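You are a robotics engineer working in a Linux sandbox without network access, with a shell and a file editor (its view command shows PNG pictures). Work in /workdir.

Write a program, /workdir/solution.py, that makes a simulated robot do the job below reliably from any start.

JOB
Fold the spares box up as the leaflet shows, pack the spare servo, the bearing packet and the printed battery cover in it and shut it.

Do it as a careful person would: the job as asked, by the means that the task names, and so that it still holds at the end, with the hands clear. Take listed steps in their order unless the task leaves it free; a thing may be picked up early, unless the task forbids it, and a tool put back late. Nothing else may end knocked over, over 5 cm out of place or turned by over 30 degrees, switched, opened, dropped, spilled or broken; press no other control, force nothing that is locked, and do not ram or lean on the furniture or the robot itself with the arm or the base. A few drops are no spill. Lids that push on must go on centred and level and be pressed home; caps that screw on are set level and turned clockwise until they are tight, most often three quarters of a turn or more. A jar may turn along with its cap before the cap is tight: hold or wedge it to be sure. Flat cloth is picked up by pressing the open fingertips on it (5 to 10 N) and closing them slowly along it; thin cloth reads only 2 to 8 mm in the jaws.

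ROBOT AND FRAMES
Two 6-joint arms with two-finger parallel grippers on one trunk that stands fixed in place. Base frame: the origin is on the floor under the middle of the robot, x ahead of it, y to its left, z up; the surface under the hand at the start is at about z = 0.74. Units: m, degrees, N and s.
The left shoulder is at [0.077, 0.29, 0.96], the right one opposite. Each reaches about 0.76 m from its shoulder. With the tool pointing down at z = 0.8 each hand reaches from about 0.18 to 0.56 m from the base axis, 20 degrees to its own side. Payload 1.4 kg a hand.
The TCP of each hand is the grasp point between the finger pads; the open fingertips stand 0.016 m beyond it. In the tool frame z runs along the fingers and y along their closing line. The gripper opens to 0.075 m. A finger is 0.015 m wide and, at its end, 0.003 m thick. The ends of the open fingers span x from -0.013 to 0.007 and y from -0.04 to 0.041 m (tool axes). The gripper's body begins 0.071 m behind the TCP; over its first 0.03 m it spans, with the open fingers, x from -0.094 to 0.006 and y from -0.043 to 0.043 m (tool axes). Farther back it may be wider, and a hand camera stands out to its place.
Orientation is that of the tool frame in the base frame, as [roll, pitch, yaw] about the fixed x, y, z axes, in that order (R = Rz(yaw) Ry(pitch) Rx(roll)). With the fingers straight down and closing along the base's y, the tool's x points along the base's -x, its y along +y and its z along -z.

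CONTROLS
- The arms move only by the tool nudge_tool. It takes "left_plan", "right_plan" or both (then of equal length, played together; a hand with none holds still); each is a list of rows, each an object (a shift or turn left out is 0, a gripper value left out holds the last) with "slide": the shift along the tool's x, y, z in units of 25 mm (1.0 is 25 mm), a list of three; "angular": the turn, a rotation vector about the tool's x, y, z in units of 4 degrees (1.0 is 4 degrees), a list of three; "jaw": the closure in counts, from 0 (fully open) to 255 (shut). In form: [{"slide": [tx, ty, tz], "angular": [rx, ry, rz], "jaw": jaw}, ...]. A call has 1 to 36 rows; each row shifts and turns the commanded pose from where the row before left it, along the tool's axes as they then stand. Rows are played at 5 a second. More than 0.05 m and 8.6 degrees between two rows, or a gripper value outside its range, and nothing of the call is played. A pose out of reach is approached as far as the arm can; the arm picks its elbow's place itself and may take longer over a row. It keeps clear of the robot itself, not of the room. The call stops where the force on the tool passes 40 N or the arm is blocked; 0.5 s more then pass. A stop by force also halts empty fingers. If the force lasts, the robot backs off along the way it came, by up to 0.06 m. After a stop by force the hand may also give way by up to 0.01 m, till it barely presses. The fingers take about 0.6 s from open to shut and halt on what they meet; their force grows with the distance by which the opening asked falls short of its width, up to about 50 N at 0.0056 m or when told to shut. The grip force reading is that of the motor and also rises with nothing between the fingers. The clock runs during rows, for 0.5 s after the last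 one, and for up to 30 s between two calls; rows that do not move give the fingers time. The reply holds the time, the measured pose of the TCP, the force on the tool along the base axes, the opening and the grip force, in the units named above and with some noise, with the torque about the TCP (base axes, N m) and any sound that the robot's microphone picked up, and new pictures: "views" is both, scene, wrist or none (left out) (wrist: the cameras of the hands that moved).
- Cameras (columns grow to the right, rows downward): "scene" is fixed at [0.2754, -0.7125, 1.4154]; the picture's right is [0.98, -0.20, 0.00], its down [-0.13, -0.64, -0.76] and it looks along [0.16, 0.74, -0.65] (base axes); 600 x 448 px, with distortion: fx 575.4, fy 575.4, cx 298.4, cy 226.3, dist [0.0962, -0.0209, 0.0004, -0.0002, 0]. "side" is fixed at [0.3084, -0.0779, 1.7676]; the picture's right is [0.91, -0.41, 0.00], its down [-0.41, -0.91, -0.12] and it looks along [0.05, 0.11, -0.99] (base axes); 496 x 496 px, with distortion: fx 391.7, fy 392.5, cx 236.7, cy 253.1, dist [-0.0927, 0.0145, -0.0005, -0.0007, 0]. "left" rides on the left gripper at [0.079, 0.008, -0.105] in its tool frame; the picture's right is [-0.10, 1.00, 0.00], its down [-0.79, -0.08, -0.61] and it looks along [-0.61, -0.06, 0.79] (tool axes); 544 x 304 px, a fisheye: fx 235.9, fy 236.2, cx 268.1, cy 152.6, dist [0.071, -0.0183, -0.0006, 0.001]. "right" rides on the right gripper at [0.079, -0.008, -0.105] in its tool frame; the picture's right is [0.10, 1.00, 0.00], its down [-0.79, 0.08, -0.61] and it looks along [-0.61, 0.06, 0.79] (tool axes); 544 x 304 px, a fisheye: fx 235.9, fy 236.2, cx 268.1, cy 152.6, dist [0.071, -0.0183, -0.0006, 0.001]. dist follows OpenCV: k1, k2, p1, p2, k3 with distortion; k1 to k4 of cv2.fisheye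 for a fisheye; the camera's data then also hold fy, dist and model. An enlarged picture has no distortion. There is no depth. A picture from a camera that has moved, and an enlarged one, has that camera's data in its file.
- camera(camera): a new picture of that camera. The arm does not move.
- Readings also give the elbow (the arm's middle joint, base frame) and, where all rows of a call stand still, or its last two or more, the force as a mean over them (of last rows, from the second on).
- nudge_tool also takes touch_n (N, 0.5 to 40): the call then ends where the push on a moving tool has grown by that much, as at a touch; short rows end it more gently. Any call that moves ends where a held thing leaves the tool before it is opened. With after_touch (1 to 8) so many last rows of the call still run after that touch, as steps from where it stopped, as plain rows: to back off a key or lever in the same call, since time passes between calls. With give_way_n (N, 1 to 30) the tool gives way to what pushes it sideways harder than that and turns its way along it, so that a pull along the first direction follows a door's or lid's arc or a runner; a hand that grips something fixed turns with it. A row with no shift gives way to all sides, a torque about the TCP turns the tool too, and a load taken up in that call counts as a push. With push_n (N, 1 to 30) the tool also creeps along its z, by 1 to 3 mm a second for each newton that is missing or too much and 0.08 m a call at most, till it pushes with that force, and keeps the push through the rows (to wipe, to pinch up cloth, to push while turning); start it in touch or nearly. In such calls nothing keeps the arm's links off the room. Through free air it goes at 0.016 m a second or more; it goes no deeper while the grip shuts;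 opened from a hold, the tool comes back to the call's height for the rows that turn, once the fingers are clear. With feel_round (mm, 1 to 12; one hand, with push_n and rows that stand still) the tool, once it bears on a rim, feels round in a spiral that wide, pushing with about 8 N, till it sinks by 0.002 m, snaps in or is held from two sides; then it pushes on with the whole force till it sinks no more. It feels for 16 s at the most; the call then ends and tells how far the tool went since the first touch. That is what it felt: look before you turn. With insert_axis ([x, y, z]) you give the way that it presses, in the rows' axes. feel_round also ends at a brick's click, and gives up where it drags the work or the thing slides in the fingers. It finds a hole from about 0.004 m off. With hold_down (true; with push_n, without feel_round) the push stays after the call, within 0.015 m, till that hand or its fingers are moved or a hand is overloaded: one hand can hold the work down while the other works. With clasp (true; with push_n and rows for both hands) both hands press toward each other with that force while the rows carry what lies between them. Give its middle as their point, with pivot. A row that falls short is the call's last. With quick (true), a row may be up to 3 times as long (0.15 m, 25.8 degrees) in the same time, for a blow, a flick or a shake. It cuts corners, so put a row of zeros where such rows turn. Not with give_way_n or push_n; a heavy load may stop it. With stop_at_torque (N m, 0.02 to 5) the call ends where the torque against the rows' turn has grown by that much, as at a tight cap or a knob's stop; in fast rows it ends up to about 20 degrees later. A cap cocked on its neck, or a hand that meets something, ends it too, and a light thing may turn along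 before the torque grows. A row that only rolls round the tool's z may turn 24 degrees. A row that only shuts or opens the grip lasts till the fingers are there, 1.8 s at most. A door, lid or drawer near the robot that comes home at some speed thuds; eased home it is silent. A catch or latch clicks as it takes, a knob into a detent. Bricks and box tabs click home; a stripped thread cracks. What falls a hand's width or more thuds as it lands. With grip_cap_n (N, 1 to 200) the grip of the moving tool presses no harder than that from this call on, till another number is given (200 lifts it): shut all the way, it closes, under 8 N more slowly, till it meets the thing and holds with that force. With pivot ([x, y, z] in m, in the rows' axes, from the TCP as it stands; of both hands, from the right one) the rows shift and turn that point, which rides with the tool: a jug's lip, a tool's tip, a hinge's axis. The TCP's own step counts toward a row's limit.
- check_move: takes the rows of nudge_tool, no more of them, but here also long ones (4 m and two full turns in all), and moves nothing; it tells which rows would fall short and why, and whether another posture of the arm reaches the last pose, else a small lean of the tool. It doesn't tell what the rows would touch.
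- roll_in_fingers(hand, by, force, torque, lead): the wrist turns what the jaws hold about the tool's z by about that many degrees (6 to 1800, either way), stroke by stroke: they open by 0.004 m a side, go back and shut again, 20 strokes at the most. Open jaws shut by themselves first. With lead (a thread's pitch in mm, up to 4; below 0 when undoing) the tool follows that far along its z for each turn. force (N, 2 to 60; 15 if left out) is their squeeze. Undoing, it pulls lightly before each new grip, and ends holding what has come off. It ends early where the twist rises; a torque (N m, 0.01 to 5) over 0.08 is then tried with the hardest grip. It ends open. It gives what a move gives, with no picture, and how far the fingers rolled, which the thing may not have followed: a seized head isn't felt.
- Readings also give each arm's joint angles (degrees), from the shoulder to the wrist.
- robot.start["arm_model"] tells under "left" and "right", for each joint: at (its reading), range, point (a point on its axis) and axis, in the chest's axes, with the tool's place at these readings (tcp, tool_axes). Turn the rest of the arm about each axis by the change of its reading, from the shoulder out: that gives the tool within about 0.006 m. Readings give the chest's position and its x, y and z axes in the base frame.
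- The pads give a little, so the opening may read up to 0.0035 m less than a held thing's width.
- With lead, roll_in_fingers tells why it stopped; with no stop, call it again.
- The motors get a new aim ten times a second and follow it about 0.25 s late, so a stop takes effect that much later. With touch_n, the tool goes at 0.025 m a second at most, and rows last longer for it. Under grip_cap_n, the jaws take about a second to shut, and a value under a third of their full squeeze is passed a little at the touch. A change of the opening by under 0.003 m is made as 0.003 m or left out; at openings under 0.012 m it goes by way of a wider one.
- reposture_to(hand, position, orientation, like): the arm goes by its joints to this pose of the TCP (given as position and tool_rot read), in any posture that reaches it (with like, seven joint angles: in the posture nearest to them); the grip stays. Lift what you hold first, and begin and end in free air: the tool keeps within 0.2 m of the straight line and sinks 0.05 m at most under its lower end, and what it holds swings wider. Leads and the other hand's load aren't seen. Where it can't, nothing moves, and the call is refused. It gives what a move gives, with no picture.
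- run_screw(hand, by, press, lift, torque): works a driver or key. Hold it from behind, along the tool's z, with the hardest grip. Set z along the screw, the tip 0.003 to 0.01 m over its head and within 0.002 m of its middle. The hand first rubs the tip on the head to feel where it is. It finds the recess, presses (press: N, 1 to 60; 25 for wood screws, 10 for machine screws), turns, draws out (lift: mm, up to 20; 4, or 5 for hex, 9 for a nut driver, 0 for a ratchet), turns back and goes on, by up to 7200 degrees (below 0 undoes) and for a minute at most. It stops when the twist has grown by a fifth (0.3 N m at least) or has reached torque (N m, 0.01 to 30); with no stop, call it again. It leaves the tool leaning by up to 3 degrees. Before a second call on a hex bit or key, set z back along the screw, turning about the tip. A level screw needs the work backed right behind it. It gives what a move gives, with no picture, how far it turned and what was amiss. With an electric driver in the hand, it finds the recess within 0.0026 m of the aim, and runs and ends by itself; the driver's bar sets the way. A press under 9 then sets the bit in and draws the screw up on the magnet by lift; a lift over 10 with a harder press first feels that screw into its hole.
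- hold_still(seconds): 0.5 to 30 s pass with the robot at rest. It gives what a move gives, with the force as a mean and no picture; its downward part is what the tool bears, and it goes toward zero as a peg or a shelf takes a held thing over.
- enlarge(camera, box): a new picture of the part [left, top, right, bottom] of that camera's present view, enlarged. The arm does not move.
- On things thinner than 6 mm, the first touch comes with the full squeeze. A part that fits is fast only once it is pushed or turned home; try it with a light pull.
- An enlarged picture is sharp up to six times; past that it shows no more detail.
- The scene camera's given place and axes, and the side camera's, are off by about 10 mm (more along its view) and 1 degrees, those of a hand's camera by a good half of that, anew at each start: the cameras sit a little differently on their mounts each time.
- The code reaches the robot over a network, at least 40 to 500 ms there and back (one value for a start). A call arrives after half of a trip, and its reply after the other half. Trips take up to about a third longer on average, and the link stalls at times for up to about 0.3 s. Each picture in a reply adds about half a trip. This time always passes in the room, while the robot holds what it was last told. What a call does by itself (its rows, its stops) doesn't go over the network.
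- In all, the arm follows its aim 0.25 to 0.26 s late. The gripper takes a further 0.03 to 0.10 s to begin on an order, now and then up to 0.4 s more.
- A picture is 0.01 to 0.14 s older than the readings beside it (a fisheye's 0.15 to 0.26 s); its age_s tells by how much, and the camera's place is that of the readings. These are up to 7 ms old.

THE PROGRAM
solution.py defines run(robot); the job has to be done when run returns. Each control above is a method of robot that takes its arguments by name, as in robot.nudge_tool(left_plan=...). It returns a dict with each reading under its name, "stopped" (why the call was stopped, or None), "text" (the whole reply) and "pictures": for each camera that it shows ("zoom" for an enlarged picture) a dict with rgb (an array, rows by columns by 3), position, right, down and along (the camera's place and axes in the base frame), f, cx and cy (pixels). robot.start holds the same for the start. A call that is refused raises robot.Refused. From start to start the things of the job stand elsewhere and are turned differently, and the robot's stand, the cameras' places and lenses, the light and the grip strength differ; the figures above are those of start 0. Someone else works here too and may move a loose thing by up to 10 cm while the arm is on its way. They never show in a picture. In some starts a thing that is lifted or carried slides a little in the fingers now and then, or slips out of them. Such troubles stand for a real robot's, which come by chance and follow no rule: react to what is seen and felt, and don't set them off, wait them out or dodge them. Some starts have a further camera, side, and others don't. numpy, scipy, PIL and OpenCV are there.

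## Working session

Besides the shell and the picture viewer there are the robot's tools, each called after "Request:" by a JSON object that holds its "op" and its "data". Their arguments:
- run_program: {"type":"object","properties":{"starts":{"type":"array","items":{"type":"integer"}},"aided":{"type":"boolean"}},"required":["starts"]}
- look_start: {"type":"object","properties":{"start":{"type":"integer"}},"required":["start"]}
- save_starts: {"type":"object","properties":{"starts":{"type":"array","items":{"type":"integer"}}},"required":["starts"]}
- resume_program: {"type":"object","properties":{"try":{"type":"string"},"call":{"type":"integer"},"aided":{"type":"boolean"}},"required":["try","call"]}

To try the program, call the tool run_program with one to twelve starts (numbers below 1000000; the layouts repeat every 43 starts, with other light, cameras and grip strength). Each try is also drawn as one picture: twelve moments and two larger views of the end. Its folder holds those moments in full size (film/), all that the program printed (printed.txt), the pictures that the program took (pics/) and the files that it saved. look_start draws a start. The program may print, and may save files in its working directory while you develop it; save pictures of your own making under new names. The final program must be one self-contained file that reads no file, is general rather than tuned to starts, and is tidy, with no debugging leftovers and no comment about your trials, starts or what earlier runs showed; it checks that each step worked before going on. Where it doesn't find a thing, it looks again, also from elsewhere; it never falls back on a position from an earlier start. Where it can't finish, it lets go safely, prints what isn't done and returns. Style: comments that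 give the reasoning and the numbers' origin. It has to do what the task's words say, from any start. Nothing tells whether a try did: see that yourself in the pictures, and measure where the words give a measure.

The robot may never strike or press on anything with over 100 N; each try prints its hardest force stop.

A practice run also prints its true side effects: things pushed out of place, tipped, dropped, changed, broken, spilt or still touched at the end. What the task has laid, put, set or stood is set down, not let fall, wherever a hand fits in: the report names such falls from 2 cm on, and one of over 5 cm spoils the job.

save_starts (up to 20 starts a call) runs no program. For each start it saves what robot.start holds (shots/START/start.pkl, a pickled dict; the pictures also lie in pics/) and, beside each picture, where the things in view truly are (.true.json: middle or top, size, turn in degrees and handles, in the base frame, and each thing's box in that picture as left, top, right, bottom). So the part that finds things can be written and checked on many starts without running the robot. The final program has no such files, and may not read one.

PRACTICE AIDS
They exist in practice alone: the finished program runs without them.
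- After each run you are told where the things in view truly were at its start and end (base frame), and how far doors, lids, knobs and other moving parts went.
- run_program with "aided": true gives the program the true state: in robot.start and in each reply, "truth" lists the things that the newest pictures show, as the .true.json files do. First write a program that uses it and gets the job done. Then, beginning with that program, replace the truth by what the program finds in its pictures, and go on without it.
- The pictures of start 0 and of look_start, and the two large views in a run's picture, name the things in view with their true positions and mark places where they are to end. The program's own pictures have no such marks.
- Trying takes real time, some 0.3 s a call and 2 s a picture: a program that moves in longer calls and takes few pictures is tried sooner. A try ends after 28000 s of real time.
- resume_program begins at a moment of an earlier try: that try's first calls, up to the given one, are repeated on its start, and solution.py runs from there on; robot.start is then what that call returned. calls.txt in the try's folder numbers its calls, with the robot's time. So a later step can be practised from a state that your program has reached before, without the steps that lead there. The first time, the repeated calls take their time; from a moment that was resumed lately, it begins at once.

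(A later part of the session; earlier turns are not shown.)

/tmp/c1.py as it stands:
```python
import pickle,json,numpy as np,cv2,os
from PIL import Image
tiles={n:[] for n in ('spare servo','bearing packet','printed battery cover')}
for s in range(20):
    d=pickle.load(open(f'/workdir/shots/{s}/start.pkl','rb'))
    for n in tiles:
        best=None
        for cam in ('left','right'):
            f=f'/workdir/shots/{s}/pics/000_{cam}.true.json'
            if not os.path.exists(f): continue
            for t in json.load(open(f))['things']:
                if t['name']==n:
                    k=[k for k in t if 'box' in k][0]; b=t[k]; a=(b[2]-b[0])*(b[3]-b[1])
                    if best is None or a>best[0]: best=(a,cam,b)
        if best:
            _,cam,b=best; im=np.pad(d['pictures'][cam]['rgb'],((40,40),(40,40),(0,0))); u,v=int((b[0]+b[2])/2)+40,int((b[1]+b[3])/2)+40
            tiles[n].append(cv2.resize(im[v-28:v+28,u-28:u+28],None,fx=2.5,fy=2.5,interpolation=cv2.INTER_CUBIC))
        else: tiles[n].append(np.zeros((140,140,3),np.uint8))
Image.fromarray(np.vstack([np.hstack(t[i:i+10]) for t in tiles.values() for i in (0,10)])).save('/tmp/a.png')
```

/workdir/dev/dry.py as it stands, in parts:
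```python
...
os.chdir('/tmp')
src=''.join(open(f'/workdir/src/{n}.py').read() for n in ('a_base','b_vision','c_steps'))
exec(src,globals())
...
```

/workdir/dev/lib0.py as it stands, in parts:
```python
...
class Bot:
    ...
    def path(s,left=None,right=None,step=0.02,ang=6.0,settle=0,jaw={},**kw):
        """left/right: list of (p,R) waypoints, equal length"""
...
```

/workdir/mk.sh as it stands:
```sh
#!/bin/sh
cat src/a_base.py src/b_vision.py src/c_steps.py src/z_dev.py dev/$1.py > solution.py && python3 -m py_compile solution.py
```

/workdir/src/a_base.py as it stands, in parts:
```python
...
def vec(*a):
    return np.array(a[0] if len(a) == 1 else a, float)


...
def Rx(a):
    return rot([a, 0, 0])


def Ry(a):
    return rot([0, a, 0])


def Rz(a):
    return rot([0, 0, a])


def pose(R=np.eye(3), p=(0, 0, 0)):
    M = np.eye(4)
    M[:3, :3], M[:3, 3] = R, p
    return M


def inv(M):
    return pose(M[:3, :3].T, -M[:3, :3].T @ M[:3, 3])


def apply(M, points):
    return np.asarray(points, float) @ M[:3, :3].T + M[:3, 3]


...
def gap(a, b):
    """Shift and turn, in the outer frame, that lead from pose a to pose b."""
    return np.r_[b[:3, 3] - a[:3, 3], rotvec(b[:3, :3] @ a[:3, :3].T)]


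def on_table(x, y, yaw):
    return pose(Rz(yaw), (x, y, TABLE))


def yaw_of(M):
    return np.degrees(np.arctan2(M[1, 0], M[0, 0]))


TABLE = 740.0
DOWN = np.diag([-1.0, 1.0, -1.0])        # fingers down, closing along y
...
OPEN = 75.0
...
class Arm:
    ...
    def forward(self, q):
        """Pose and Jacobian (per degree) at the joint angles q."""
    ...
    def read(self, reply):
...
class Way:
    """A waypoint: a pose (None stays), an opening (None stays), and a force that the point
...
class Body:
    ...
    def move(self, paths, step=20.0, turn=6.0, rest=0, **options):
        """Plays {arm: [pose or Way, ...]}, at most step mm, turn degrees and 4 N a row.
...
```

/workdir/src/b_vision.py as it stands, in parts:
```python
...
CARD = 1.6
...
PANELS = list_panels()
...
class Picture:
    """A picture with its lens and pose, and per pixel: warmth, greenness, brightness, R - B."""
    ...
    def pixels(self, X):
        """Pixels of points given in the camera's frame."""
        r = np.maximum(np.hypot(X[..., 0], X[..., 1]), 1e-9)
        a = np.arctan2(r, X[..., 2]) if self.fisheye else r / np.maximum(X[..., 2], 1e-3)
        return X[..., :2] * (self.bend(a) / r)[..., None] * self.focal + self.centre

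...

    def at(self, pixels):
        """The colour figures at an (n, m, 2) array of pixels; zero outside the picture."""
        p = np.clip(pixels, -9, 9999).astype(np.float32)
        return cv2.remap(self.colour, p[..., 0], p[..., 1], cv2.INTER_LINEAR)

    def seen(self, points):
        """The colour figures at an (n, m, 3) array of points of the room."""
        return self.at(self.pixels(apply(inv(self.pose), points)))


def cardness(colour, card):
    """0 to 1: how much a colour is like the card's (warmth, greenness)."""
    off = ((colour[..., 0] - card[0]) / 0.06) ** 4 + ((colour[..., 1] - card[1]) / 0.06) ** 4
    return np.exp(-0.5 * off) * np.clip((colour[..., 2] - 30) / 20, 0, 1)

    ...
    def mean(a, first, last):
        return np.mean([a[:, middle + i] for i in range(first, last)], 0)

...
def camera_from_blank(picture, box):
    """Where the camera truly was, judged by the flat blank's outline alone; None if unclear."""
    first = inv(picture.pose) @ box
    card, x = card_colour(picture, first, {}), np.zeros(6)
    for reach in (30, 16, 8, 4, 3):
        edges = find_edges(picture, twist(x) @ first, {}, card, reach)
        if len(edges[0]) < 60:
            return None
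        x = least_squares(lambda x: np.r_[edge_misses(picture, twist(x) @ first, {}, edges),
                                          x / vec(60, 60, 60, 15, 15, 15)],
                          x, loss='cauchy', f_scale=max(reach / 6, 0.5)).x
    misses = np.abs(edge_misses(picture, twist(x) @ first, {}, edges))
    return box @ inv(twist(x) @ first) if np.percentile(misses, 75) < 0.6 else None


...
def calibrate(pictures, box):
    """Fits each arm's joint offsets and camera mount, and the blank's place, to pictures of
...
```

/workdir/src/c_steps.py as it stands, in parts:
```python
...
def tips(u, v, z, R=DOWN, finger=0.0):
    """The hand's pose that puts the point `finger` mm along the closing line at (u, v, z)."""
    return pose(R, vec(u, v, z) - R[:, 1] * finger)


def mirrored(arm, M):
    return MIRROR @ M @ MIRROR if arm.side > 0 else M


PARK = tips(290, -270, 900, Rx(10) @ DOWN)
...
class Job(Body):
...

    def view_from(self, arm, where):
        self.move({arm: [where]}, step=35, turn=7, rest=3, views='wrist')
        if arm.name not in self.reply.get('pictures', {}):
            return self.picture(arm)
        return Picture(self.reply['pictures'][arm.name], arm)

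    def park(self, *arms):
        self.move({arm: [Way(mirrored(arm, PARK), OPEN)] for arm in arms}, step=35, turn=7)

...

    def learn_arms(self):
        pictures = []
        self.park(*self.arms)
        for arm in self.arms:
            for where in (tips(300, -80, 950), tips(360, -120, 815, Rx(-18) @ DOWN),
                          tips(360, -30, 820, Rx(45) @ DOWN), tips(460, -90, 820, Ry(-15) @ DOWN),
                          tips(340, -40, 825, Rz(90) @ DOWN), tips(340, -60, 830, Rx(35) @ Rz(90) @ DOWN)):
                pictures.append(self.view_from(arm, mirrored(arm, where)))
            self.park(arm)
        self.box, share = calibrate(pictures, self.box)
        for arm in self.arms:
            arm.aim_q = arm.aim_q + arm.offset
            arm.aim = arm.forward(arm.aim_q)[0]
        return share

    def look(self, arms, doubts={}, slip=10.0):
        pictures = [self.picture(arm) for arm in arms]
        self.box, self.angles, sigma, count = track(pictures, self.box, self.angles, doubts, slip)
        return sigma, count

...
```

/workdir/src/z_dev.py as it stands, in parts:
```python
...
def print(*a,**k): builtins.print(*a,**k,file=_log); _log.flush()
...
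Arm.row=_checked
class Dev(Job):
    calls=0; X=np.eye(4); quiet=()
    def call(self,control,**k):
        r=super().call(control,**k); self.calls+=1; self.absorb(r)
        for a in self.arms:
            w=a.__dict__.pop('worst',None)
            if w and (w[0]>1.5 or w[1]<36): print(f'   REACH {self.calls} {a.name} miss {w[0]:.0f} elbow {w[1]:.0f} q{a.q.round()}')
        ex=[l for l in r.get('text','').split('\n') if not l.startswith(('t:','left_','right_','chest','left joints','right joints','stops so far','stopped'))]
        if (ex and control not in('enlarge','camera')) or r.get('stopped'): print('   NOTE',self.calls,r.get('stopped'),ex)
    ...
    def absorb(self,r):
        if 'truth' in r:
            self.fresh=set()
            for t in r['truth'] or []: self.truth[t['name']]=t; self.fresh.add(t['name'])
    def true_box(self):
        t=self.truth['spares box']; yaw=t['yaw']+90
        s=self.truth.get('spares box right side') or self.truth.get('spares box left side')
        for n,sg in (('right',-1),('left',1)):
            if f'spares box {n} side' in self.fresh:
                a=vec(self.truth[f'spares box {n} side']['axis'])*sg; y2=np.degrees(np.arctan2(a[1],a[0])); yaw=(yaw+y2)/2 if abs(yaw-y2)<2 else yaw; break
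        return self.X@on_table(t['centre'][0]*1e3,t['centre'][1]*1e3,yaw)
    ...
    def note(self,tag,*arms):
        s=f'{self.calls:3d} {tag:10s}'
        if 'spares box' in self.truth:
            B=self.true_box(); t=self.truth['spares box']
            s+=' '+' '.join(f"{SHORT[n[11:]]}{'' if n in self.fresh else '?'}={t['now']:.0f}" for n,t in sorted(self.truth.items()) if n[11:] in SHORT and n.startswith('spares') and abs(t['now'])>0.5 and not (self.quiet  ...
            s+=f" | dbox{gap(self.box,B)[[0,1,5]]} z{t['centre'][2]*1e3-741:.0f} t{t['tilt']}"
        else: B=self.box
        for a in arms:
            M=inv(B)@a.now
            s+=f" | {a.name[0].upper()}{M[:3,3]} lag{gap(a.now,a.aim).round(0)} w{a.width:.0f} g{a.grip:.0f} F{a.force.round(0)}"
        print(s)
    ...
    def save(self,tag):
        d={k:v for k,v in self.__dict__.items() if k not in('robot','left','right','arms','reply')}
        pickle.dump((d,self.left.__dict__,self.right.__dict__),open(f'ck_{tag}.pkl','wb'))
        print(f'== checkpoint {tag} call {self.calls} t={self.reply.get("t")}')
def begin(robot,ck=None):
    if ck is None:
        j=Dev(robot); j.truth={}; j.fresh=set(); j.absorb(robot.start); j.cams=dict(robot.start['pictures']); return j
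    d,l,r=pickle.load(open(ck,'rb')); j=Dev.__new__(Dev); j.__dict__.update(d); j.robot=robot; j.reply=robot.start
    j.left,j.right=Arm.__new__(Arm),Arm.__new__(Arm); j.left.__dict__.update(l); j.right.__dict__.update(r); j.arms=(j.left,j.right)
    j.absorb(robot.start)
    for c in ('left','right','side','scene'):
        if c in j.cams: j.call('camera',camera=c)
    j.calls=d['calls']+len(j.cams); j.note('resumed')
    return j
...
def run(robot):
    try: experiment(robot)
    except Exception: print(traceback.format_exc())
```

View /tmp/a.png

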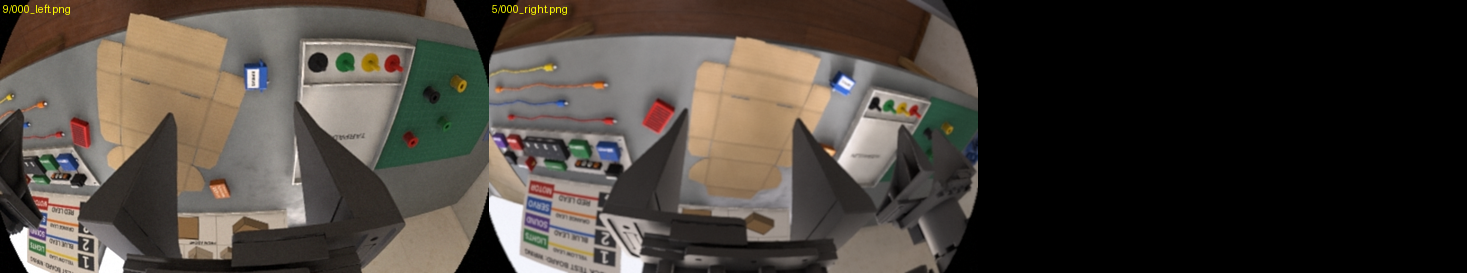

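View /tmp/b.png

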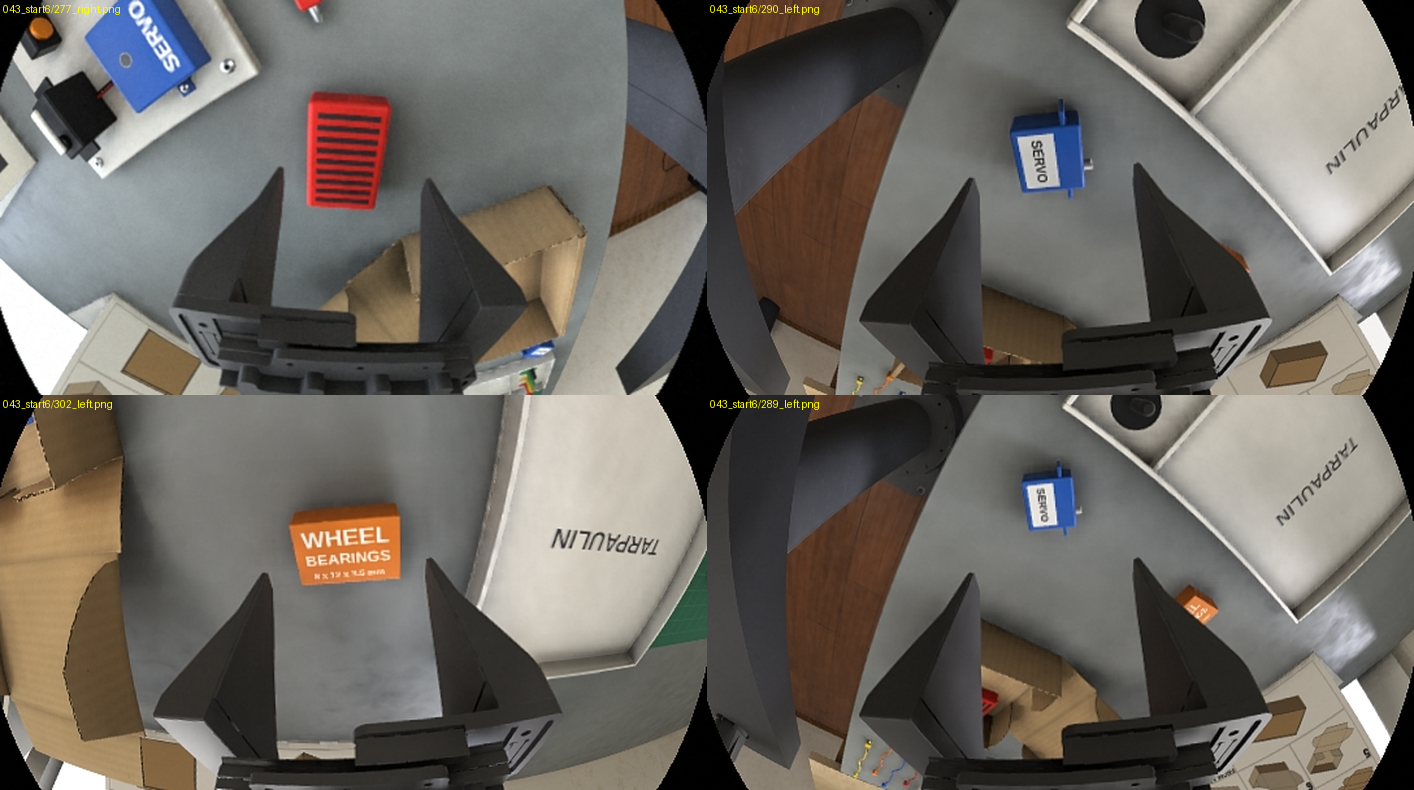

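```bash
cd /workdir; python3 -c "
import json
d=json.load(open('shots/9/pics/000_left.true.json')); print(d.keys()); print({k:str(v)[:300] for k,v in d.items()})"
```

```text
dict_keys(['time_s', 'things'])
{'time_s': '0.0', 'things': "[{'name': 'spares box', 'centre': [0.466, 0.041, 0.741], 'size': [0.172, 0.124, 0.002], 'yaw': -115.0, 'tilt': 0, 'foot_top_z': [0.74, 0.742], 'box': [132, 76, 236, 165]}, {'name': 'spare servo', 'centre': [0.406, 0.229, 0.751], 'size': [0.054, 0.041, 0.02], 'yaw': -3.0, 'tilt': 3, 'foot_top_z': [0."}
```

```bash
cd /workdir; sed -i "s/if t\['name'\]==n:/if t['name']==n and 'box' in t:/" /tmp/c1.py; python3 /tmp/c1.py; cat > /tmp/c2.py <<'E'
import pickle,json,numpy as np,cv2,os
rows={}
for s in range(20):
    d=pickle.load(open(f'/workdir/shots/{s}/start.pkl','rb'))
    for cam in ('left','right'):
        rgb=d['pictures'][cam]['rgb']; hsv=cv2.cvtColor(rgb.astype(np.float32)/255,cv2.COLOR_RGB2HSV)
        hsv[...,0]=(hsv[...,0]+60)%360-60
        for t in json.load(open(f'/workdir/shots/{s}/pics/000_{cam}.true.json'))['things']:
            if t['name'] in('spare servo','bearing packet','printed battery cover','spares box') and 'box' in t:
                b=t['box']
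                if (b[2]-b[0])*(b[3]-b[1])<500: continue
                p=hsv[b[1]:b[3],b[0]:b[2]].reshape(-1,3); p=p[p[:,2]>0.25]
                if len(p)<200: continue
                p=p[p[:,1]>=np.percentile(p[:,1],70 if t['name']!='spares box' else 20)]
                rows.setdefault(t['name'],[]).append(np.median(p,0))
        p=hsv[20:130,100:440].reshape(-1,3); p=p[(p[:,1]<0.22)&(p[:,2]>0.3)]; rows.setdefault('grey',[]).append(np.r_[np.median(p,0)[0],np.percentile(p,90,0)[1],np.median(p,0)[2]])
np.set_printoptions(precision=2,suppress=True)
for n,r in rows.items(): print(n,len(r),np.percentile(r,[0,10,50,90,100],0).T)
E
python3 /tmp/c2.py
```

```text
spares box 33 [[31.07 31.37 33.56 36.41 40.  ]
 [ 0.31  0.36  0.39  0.43  0.44]
 [ 0.42  0.47  0.56  0.65  0.75]]
bearing packet 36 [[21.13 22.79 24.4  25.7  26.95]
 [ 0.49  0.59  0.73  0.8   0.83]
 [ 0.35  0.39  0.62  0.8   0.95]]
printed battery cover 35 [[0.   0.2  1.61 2.39 3.03]
 [0.65 0.69 0.75 0.79 0.82]
 [0.38 0.4  0.5  0.58 0.63]]
grey 40 [[  8.57  26.5   53.75 174.6  216.  ]
 [  0.04   0.06   0.1    0.14   0.19]
 [  0.32   0.38   0.47   0.61   0.76]]
spare servo 29 [[ 32.9  219.16 220.3  221.94 223.45]
 [  0.35   0.58   0.66   0.74   0.75]
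 [  0.36   0.38   0.51   0.65   0.83]]Traceback (most recent call last):
  File "/tmp/c1.py", line 17, in <module>
    tiles[n].append(cv2.resize(im[v-28:v+28,u-28:u+28],None,fx=2.5,fy=2.5,interpolation=cv2.INTER_CUBIC))
                    ~~~~~~~~~~^^^^^^^^^^^^^^^^^^^^^^^^^^^^^^^^^^^^^^^^^^^^^^^^^^^^^^^^^^^^^^^^^^^^^^^^^^
cv2.error: OpenCV(4.12.0) /io/opencv/modules/imgproc/src/resize.cpp:4208: error: (-215:Assertion failed) !ssize.empty() in function 'resize'
```

View /tmp/a.png

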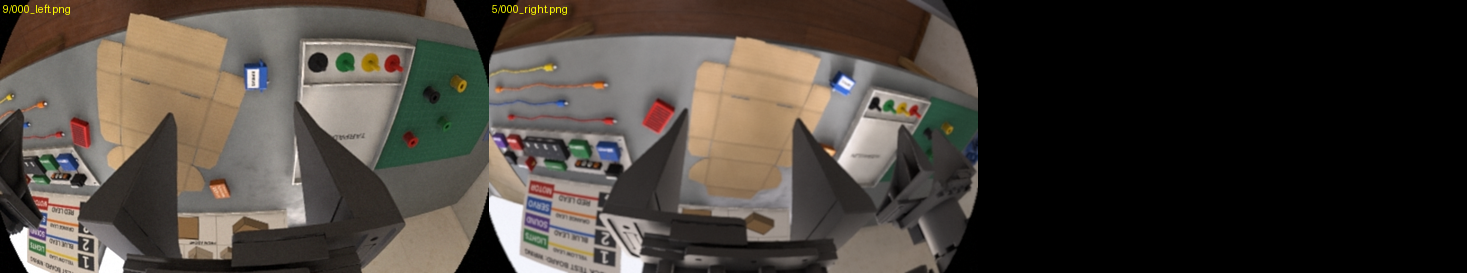

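```bash
cd /workdir; cat > src/b2_table.py <<'E'


# -------------------------------------------------------- what lies on the table

class Grid:
    """Square cells over a part of the table; rows run along x and columns along y."""

    def __init__(self, centre, half, cell):
        self.cell, self.origin = cell, vec(centre) - half
        self.shape = tuple((2 * np.broadcast_to(half, 2) / cell).astype(int) + 1)
        self.points = np.moveaxis(np.indices(self.shape), 0, 2) * cell + self.origin

    def room(self, height):
        return np.dstack([self.points, np.full(self.shape, TABLE + height)])

    def draw(self, outlines):
        """The cells within any of the convex outlines."""
        mask = np.zeros(self.shape, np.uint8)
        for outline in outlines:
            cells = (vec(outline)[:, :2] - self.origin)[:, ::-1] / self.cell
            cv2.fillConvexPoly(mask, cv2.convexHull((cells * 16).round().astype(np.int32)), 1, shift=4)
        return mask > 0

    def grow(self, mask, by):
        return cv2.distanceTransform((~mask).astype(np.uint8), cv2.DIST_L2, 5) * self.cell <= by

    def match(self, evidence, template):
        """The best score of a template that is centred on its own origin, and where that is."""
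        scores = cv2.matchTemplate(evidence.astype(np.float32), template.astype(np.float32), cv2.TM_CCORR)
        i = np.unravel_index(scores.argmax(), scores.shape)
        return scores[i] / np.abs(template).sum(), self.origin + (i + vec(template.shape) // 2) * self.cell


def oblong(length, width, u=0, v=0):
    return [(u + a * length / 2, v + b * width / 2) for a, b in ((1, 1), (1, -1), (-1, -1), (-1, 1))]


def laid(M, outline, height=0):
    return apply(M, [(*p, height) for p in outline])


def blank_outlines(box):
    return [laid(box, panel[3]) for panel in PANELS.values()]


def match_blank(pictures, near, reach, turn):
    """The flat blank's pose, within reach mm and turn degrees of `near`, and a score up to 1."""
    grid, own = Grid(near[:2, 3], 310 + reach, 4), Grid((0, 0), 308, 4)
    evidence = np.zeros(grid.shape)
    for picture in pictures:
        warmth, green, bright, _ = np.moveaxis(picture.seen(grid.room(CARD)), 2, 0)
        known = (bright > 70) & (np.abs(green) < 0.08) & (np.abs(warmth - 0.07) < 0.2)
        if known.sum() > 500:
            # Only tan card and grey table are left; the light's cast shifts both alike.
            middle = np.mean(np.percentile(warmth[known], (10, 95)))
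            evidence += np.clip((warmth - middle) / 0.04, -1, 1) * known
    found = []
    for yaw in yaw_of(near) + np.arange(-turn, turn + 1, 2):
        card = own.grow(own.draw(blank_outlines(pose(Rz(yaw)))), 0)
        rim = card & own.grow(~card, 30)
        score, place = grid.match(np.clip(evidence, -1, 1), rim * 1.0 - (own.grow(card, 24) & ~card))
        found.append((score, *place, yaw))
    score, *place = max(found)
    return on_table(*place), score


class Item:
    """A thing to pack: a coloured block whose length lies along its own x."""

    def __init__(self, name, size, hues, saturation, label=None, tabs=None):
        self.name, self.size, self.hues, self.saturation = name, size, hues, saturation
        self.label, self.tabs = label, tabs
        self.pose = None

    def outlines(self, M):
        return [laid(M, outline) for outline in (oblong(*self.size[:2]), self.tabs) if outline]

    def evidence(self, picture, grid):
        """+1 where the cells have the item's colour, -1 where not, 0 where it is too dark."""
        hue, saturation, value = np.moveaxis(picture.hsv(grid.room(self.size[2])), 2, 0)
        own = ((hue - self.hues[0]) % 360 < self.hues[1] - self.hues[0]) \
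            & (saturation > self.saturation) & (value > 0.14)
        if not self.label:               # close over print and slots
            own = ~grid.grow(~grid.grow(own, 6), 6)
        return np.where(own, 1.0, -1.0 * ((value > 0.26) | (saturation > 0.3) & (value > 0.14)))

    def template(self, yaw, eye, grid):
        """How it looks in the plane of its top, from a camera at `eye` beside and above it."""
        M, height = pose(Rz(yaw)), self.size[2]

        def sunk(points, depth):
            return points + (eye - points) * depth / (eye[2] - height + depth)

        top = laid(M, oblong(*self.size[:2]))
        shape = grid.draw([np.r_[top, sunk(top, height)]]
                          + ([np.r_[sunk(laid(M, self.tabs), 2), sunk(laid(M, self.tabs), height - 2)]]
                             if self.tabs else []))
        label = grid.draw([laid(M, self.label)] if self.label else [])
        return 2.0 * (shape & ~label) - grid.grow(shape, 7)

    def match(self, picture, near, reach):
        """The best score (1 is perfect) and pose within reach mm of a point."""
        eye = picture.pose[:3, 3] - (*near, TABLE)
        best = (-1, near, 0)
        for cell, yaws in ((2, np.arange(0, 360 if self.label else 180, 10)), (0.8, np.arange(-6, 7, 1.5))):
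            grid, own = Grid(best[1], 64 + reach, cell), Grid((0, 0), 64, cell)
            evidence = self.evidence(picture, grid)
            best = max(((*grid.match(evidence, self.template(yaw, eye, own)), yaw) for yaw in best[2] + yaws),
                       key=lambda found: found[0])
            reach = 4
        return best[0], on_table(*best[1], best[2])

    def search(self, picture, grid):
        """Scores and poses of all patches of about its colour and size."""
        own = grid.grow(self.evidence(picture, grid) > 0, 3).astype(np.uint8)
        _, _, stats, centres = cv2.connectedComponentsWithStats(own)
        share = stats[:, cv2.CC_STAT_AREA] * grid.cell ** 2 / np.prod(self.size[:2])
        return [self.match(picture, grid.origin + centre[::-1] * grid.cell, 16)
                for centre in centres[(share > 0.5) & (share < 3.5)]]


def list_items():
    """Sizes and colours as measured in the hand cameras' pictures."""
    return (Item('battery cover', (72, 44, 18), (-15, 11), 0.5),
            Item('servo', (41, 36, 20), (200, 245), 0.4, oblong(35, 19, 0, -4.5), oblong(54, 3, 0, 7.5)),
            Item('bearing packet', (56, 38, 18), (14, 30), 0.53))
E
python3 - <<'E'
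s=open('/workdir/src/b_vision.py').read()
s=s.replace('''        return self.at(self.pixels(apply(inv(self.pose), points)))
''','''        return self.at(self.pixels(apply(inv(self.pose), points)))

    def hsv(self, points):
        """Hue (degrees), saturation and value (0 to 1) at such an array."""
        rgb = self.at(self.pixels(apply(inv(self.pose), points)), self.rgb)
        return cv2.cvtColor(rgb.astype(np.float32) / 255, cv2.COLOR_RGB2HSV)
''')
s=s.replace('''    def at(self, pixels):''','''    def at(self, pixels, image=None):''').replace("cv2.remap(self.colour, p[..., 0]","cv2.remap(self.colour if image is None else image, p[..., 0]")
open('/workdir/src/b_vision.py','w').write(s)
E
sed -i 's#src/b_vision.py#src/b_vision.py src/b2_table.py#' mk.sh; sed -i "s/'b_vision',/'b_vision','b2_table',/" dev/dry.py
cat > /tmp/t1.py <<'E'
import sys,time,json,glob; sys.path.insert(0,'/workdir/dev')
from dry import *
for s in range(20):
    st=pickle.load(open(f'/workdir/shots/{s}/start.pkl','rb')); th={}
    for f in glob.glob(f'/workdir/shots/{s}/pics/*.true.json'):
        for t in json.load(open(f))['things']: th[t['name']]=t
    T=on_table(*vec(th['spares box']['centre'][:2])*1e3,th['spares box']['yaw']+90)
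    P=[Picture(st['pictures'][c]) for c in('left','right')]
    t0=time.time(); B,sc=match_blank(P,on_table(400,0,0),200,60); o=f'{s} {gap(T,B)[[0,1,5]]} {sc:.2f} {time.time()-t0:.1f}s'
    t0=time.time(); g=Grid((450,0),vec(320,450),3)
    for it,n in zip(list_items(),('printed battery cover','spare servo','bearing packet')):
        c=sorted([(x[0],np.linalg.norm(x[1][:2,3]-vec(th[n]['centre'][:2])*1e3)) for p in P for x in it.search(p,g)],reverse=True)
        o+=' | '+' '.join(f'{a:.2f}@{b:.0f}' for a,b in c[:4])
    print(o,f'{time.time()-t0:.1f}s')
E
python3 /tmp/t1.py
```

```text
0 [ 2. -9.  4.] 0.55 0.3s | 0.94@31 0.78@20 | 0.73@16 0.60@13 0.38@579 | 0.85@11 0.75@29 0.63@224 -0.03@541 0.5s
1 [19.  5.  2.] 0.61 0.2s | 0.85@7 0.80@26 | 0.86@21 0.82@19 0.46@546 0.41@637 | 0.59@264 0.59@27 0.58@24 0.27@716 0.6s
2 [-10.   4.  -1.] 0.51 0.2s | 0.88@27 0.75@24 | 0.82@31 0.50@548 0.45@558 | 0.88@23 0.79@6 0.22@428 0.4s
3 [ 5.  0. -3.] 0.60 0.2s | 0.81@6 0.72@10 | 0.70@10 0.47@19 0.45@541 0.45@575 | 0.84@10 0.72@25 0.05@538 0.5s
4 [3. 9. 2.] 0.61 0.2s | 0.89@7 0.80@3 | 0.77@12 0.69@12 0.49@542 0.36@548 | 0.88@18 0.86@12 0.12@496 0.5s
5 [ 13. -26.  -4.] 0.41 0.2s | 0.92@38 0.78@20 0.18@725 | 0.76@17 0.74@15 0.57@540 | 0.02@24 0.4s
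6 [17. 21. -3.] 0.57 0.2s | 0.69@26 0.65@30 | 0.84@28 0.78@9 0.55@549 0.45@544 | 0.91@45 0.88@14 0.54@388 0.6s
7 [ 3. 17.  1.] 0.61 0.3s | 0.84@9 0.64@47 | 0.67@14 0.57@473 0.41@535 | 0.82@16 0.81@21 -0.05@566 0.5s
8 [  2. -11.   0.] 0.64 0.3s | 0.93@10 0.93@23 -0.13@124 | 0.77@15 0.71@17 0.50@609 0.44@571 | 0.95@11 0.94@14 0.69@227 0.54@574 0.6s
9 [-12.  -3.  -1.] 0.70 0.3s | 0.78@14 0.34@25 | 0.83@9 0.75@6 0.53@548 0.43@529 | 0.40@13 0.4s
10 [-12.  -4.  -3.] 0.49 0.2s | 0.90@20 0.59@49 | 0.74@2 0.69@19 0.59@476 0.40@545 | 0.62@4 0.4s
11 [ 1.  9. -3.] 0.65 0.2s | 0.71@38 0.46@18 | 0.82@12 0.71@13 0.54@559 0.51@533 | 0.29@344 0.19@7 -0.01@579 0.6s
12 [ 7. 18. -1.] 0.49 0.2s | 0.76@8 0.64@13 | 0.78@32 0.77@24 0.55@539 0.43@512 | 0.84@30 0.62@35 0.54@203 0.6s
13 [-3. -3.  2.] 0.62 0.3s | 0.82@1 0.66@12 | 0.72@34 0.57@573 0.36@576 | 0.82@25 0.59@487 0.40@17 0.17@537 0.5s
14 [-6. -6. -3.] 0.53 0.2s | 0.92@25 0.78@5 -0.13@170 | 0.71@9 0.42@554 | 0.64@19 0.59@392 0.32@18 0.00@600 0.3s
15 [-14.   5.  -1.] 0.61 0.2s | 0.86@30 0.72@16 -0.14@126 | 0.66@32 0.46@537 0.36@623 | 0.93@7 0.81@22 0.3s
16 [ 2. -3.  2.] 0.65 0.2s | 0.75@11 0.39@19 | 0.72@15 0.71@9 0.50@559 | 0.76@16 0.67@6 0.55@640 0.3s
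17 [12. 23. -6.] 0.55 0.2s | 0.80@26 0.72@12 | 0.72@16 0.51@538 0.50@521 0.33@35 | 0.83@44 0.75@14 0.15@415 0.03@520 0.4s
18 [11. 10. -2.] 0.62 0.2s | 0.89@21 0.81@13 | 0.78@11 0.75@35 0.50@535 0.44@570 | 0.91@11 0.26@699 -0.03@548 0.3s
19 [-14. -19.   0.] 0.69 0.2s | 0.89@43 0.81@4 | 0.75@9 0.73@17 0.49@614 0.42@546 | 0.78@12 0.31@304 0.31@318 0.15@562 0.4s
```

```bash
cd /workdir; python3 - <<'E'
s=open('src/c_steps.py').read()
i=s.index("    def view_from"); k=s.index("    def park")
s=s[:i]+'''    def view_from(self, places):
        """Takes the hands to {arm: pose} and returns their cameras' pictures from there."""
        self.move({arm: [Way(M, OPEN)] for arm, M in places.items()}, step=35, turn=7, rest=3, views='wrist')
        shown = self.reply.get('pictures', {})
        return [Picture(shown[arm.name], arm) if arm.name in shown else self.picture(arm) for arm in places]

    def survey(self):
        """Pictures of the table from above; what the fingers hide in one, the next one shows."""
        return [picture for M in (tips(250, -140, 960), tips(390, -200, 930), PARK)
                for picture in self.view_from({arm: mirrored(arm, M) for arm in self.arms})]

'''+s[k:]
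i=s.index("    def learn_arms"); k=s.index("    def look")
s=s[:i]+'''    def learn_arms(self):
        pictures = self.survey()
        self.box, score = match_blank(pictures, on_table(400, 0, 0), 200, 60)
        self.note(f'blank {score:.2f}')
        for arm in self.arms:
            for M in (tips(300, -80, 950), tips(360, -120, 815, Rx(-18) @ DOWN),
                      tips(360, -30, 820, Rx(45) @ DOWN), tips(460, -90, 820, Ry(-15) @ DOWN),
                      tips(340, -40, 825, Rz(90) @ DOWN), tips(340, -60, 830, Rx(35) @ Rz(90) @ DOWN)):
                pictures += self.view_from({arm: mirrored(arm, M)})
            self.park(arm)
        self.box, share = calibrate(pictures, self.box)
        for arm in self.arms:
            arm.aim_q = arm.aim_q + arm.offset
            arm.aim = arm.forward(arm.aim_q)[0]
        return share

'''+s[k:]
open('src/c_steps.py','w').write(s)
s=open('src/b_vision.py').read()
s=s.replace("    first = inv(picture.pose) @ box\n","    first = inv(picture.pose) @ match_blank([picture], box, 60, 10)[0]\n")
open('src/b_vision.py','w').write(s)
s=open('src/z_dev.py').read()
s=s.replace("class Dev(Job):","""SHOTS=[]; JOB=[]
_pinit=Picture.__init__
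def _rec(self,data,arm=None):
    _pinit(self,data,arm)
    if arm and JOB:
        j=JOB[0]; SHOTS.append(dict(data=data,arm=arm.name,q=arm.q,reading=arm.reading,width=arm.width,call=j.calls,tag=j.__dict__.get('tag'),truth=dict(j.truth),fresh=set(j.fresh),box=j.box,angles=dict(j.angles),X=j.X))
Picture.__init__=_rec
class Dev(Job):""",1)
s=s.replace("j.cams=dict(robot.start['pictures']); return j","j.cams=dict(robot.start['pictures']); JOB.append(j); return j").replace("    j.absorb(robot.start)\n    for c in","    j.absorb(robot.start); JOB.append(j)\n    for c in")
s=s.replace("    except Exception: print(traceback.format_exc())","    except Exception: print(traceback.format_exc())\n    if SHOTS: pickle.dump((SHOTS,[a.__dict__ for a in JOB[0].arms]),open('dump.pkl','wb'))")
s=s.replace("        if 'spares box' in self.truth:\n            B=","        self.tag=tag\n        if 'spares box' in self.truth and self.box is not None:\n            B=")
open('src/z_dev.py','w').write(s)
E
cat > dev/x16.py <<'E'
def experiment(robot):
    j=begin(robot); t0=time.time(); share=j.learn_arms(); j.note(f'cal {share:.2f} {time.time()-t0:.0f}s')
    j.X=j.box@inv(j.true_box()); print([ (a.offset,gap(np.eye(4),a.mount)) for a in j.arms]); j.save('cal')
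E
./mk.sh x16
```

```text
(no output)
```

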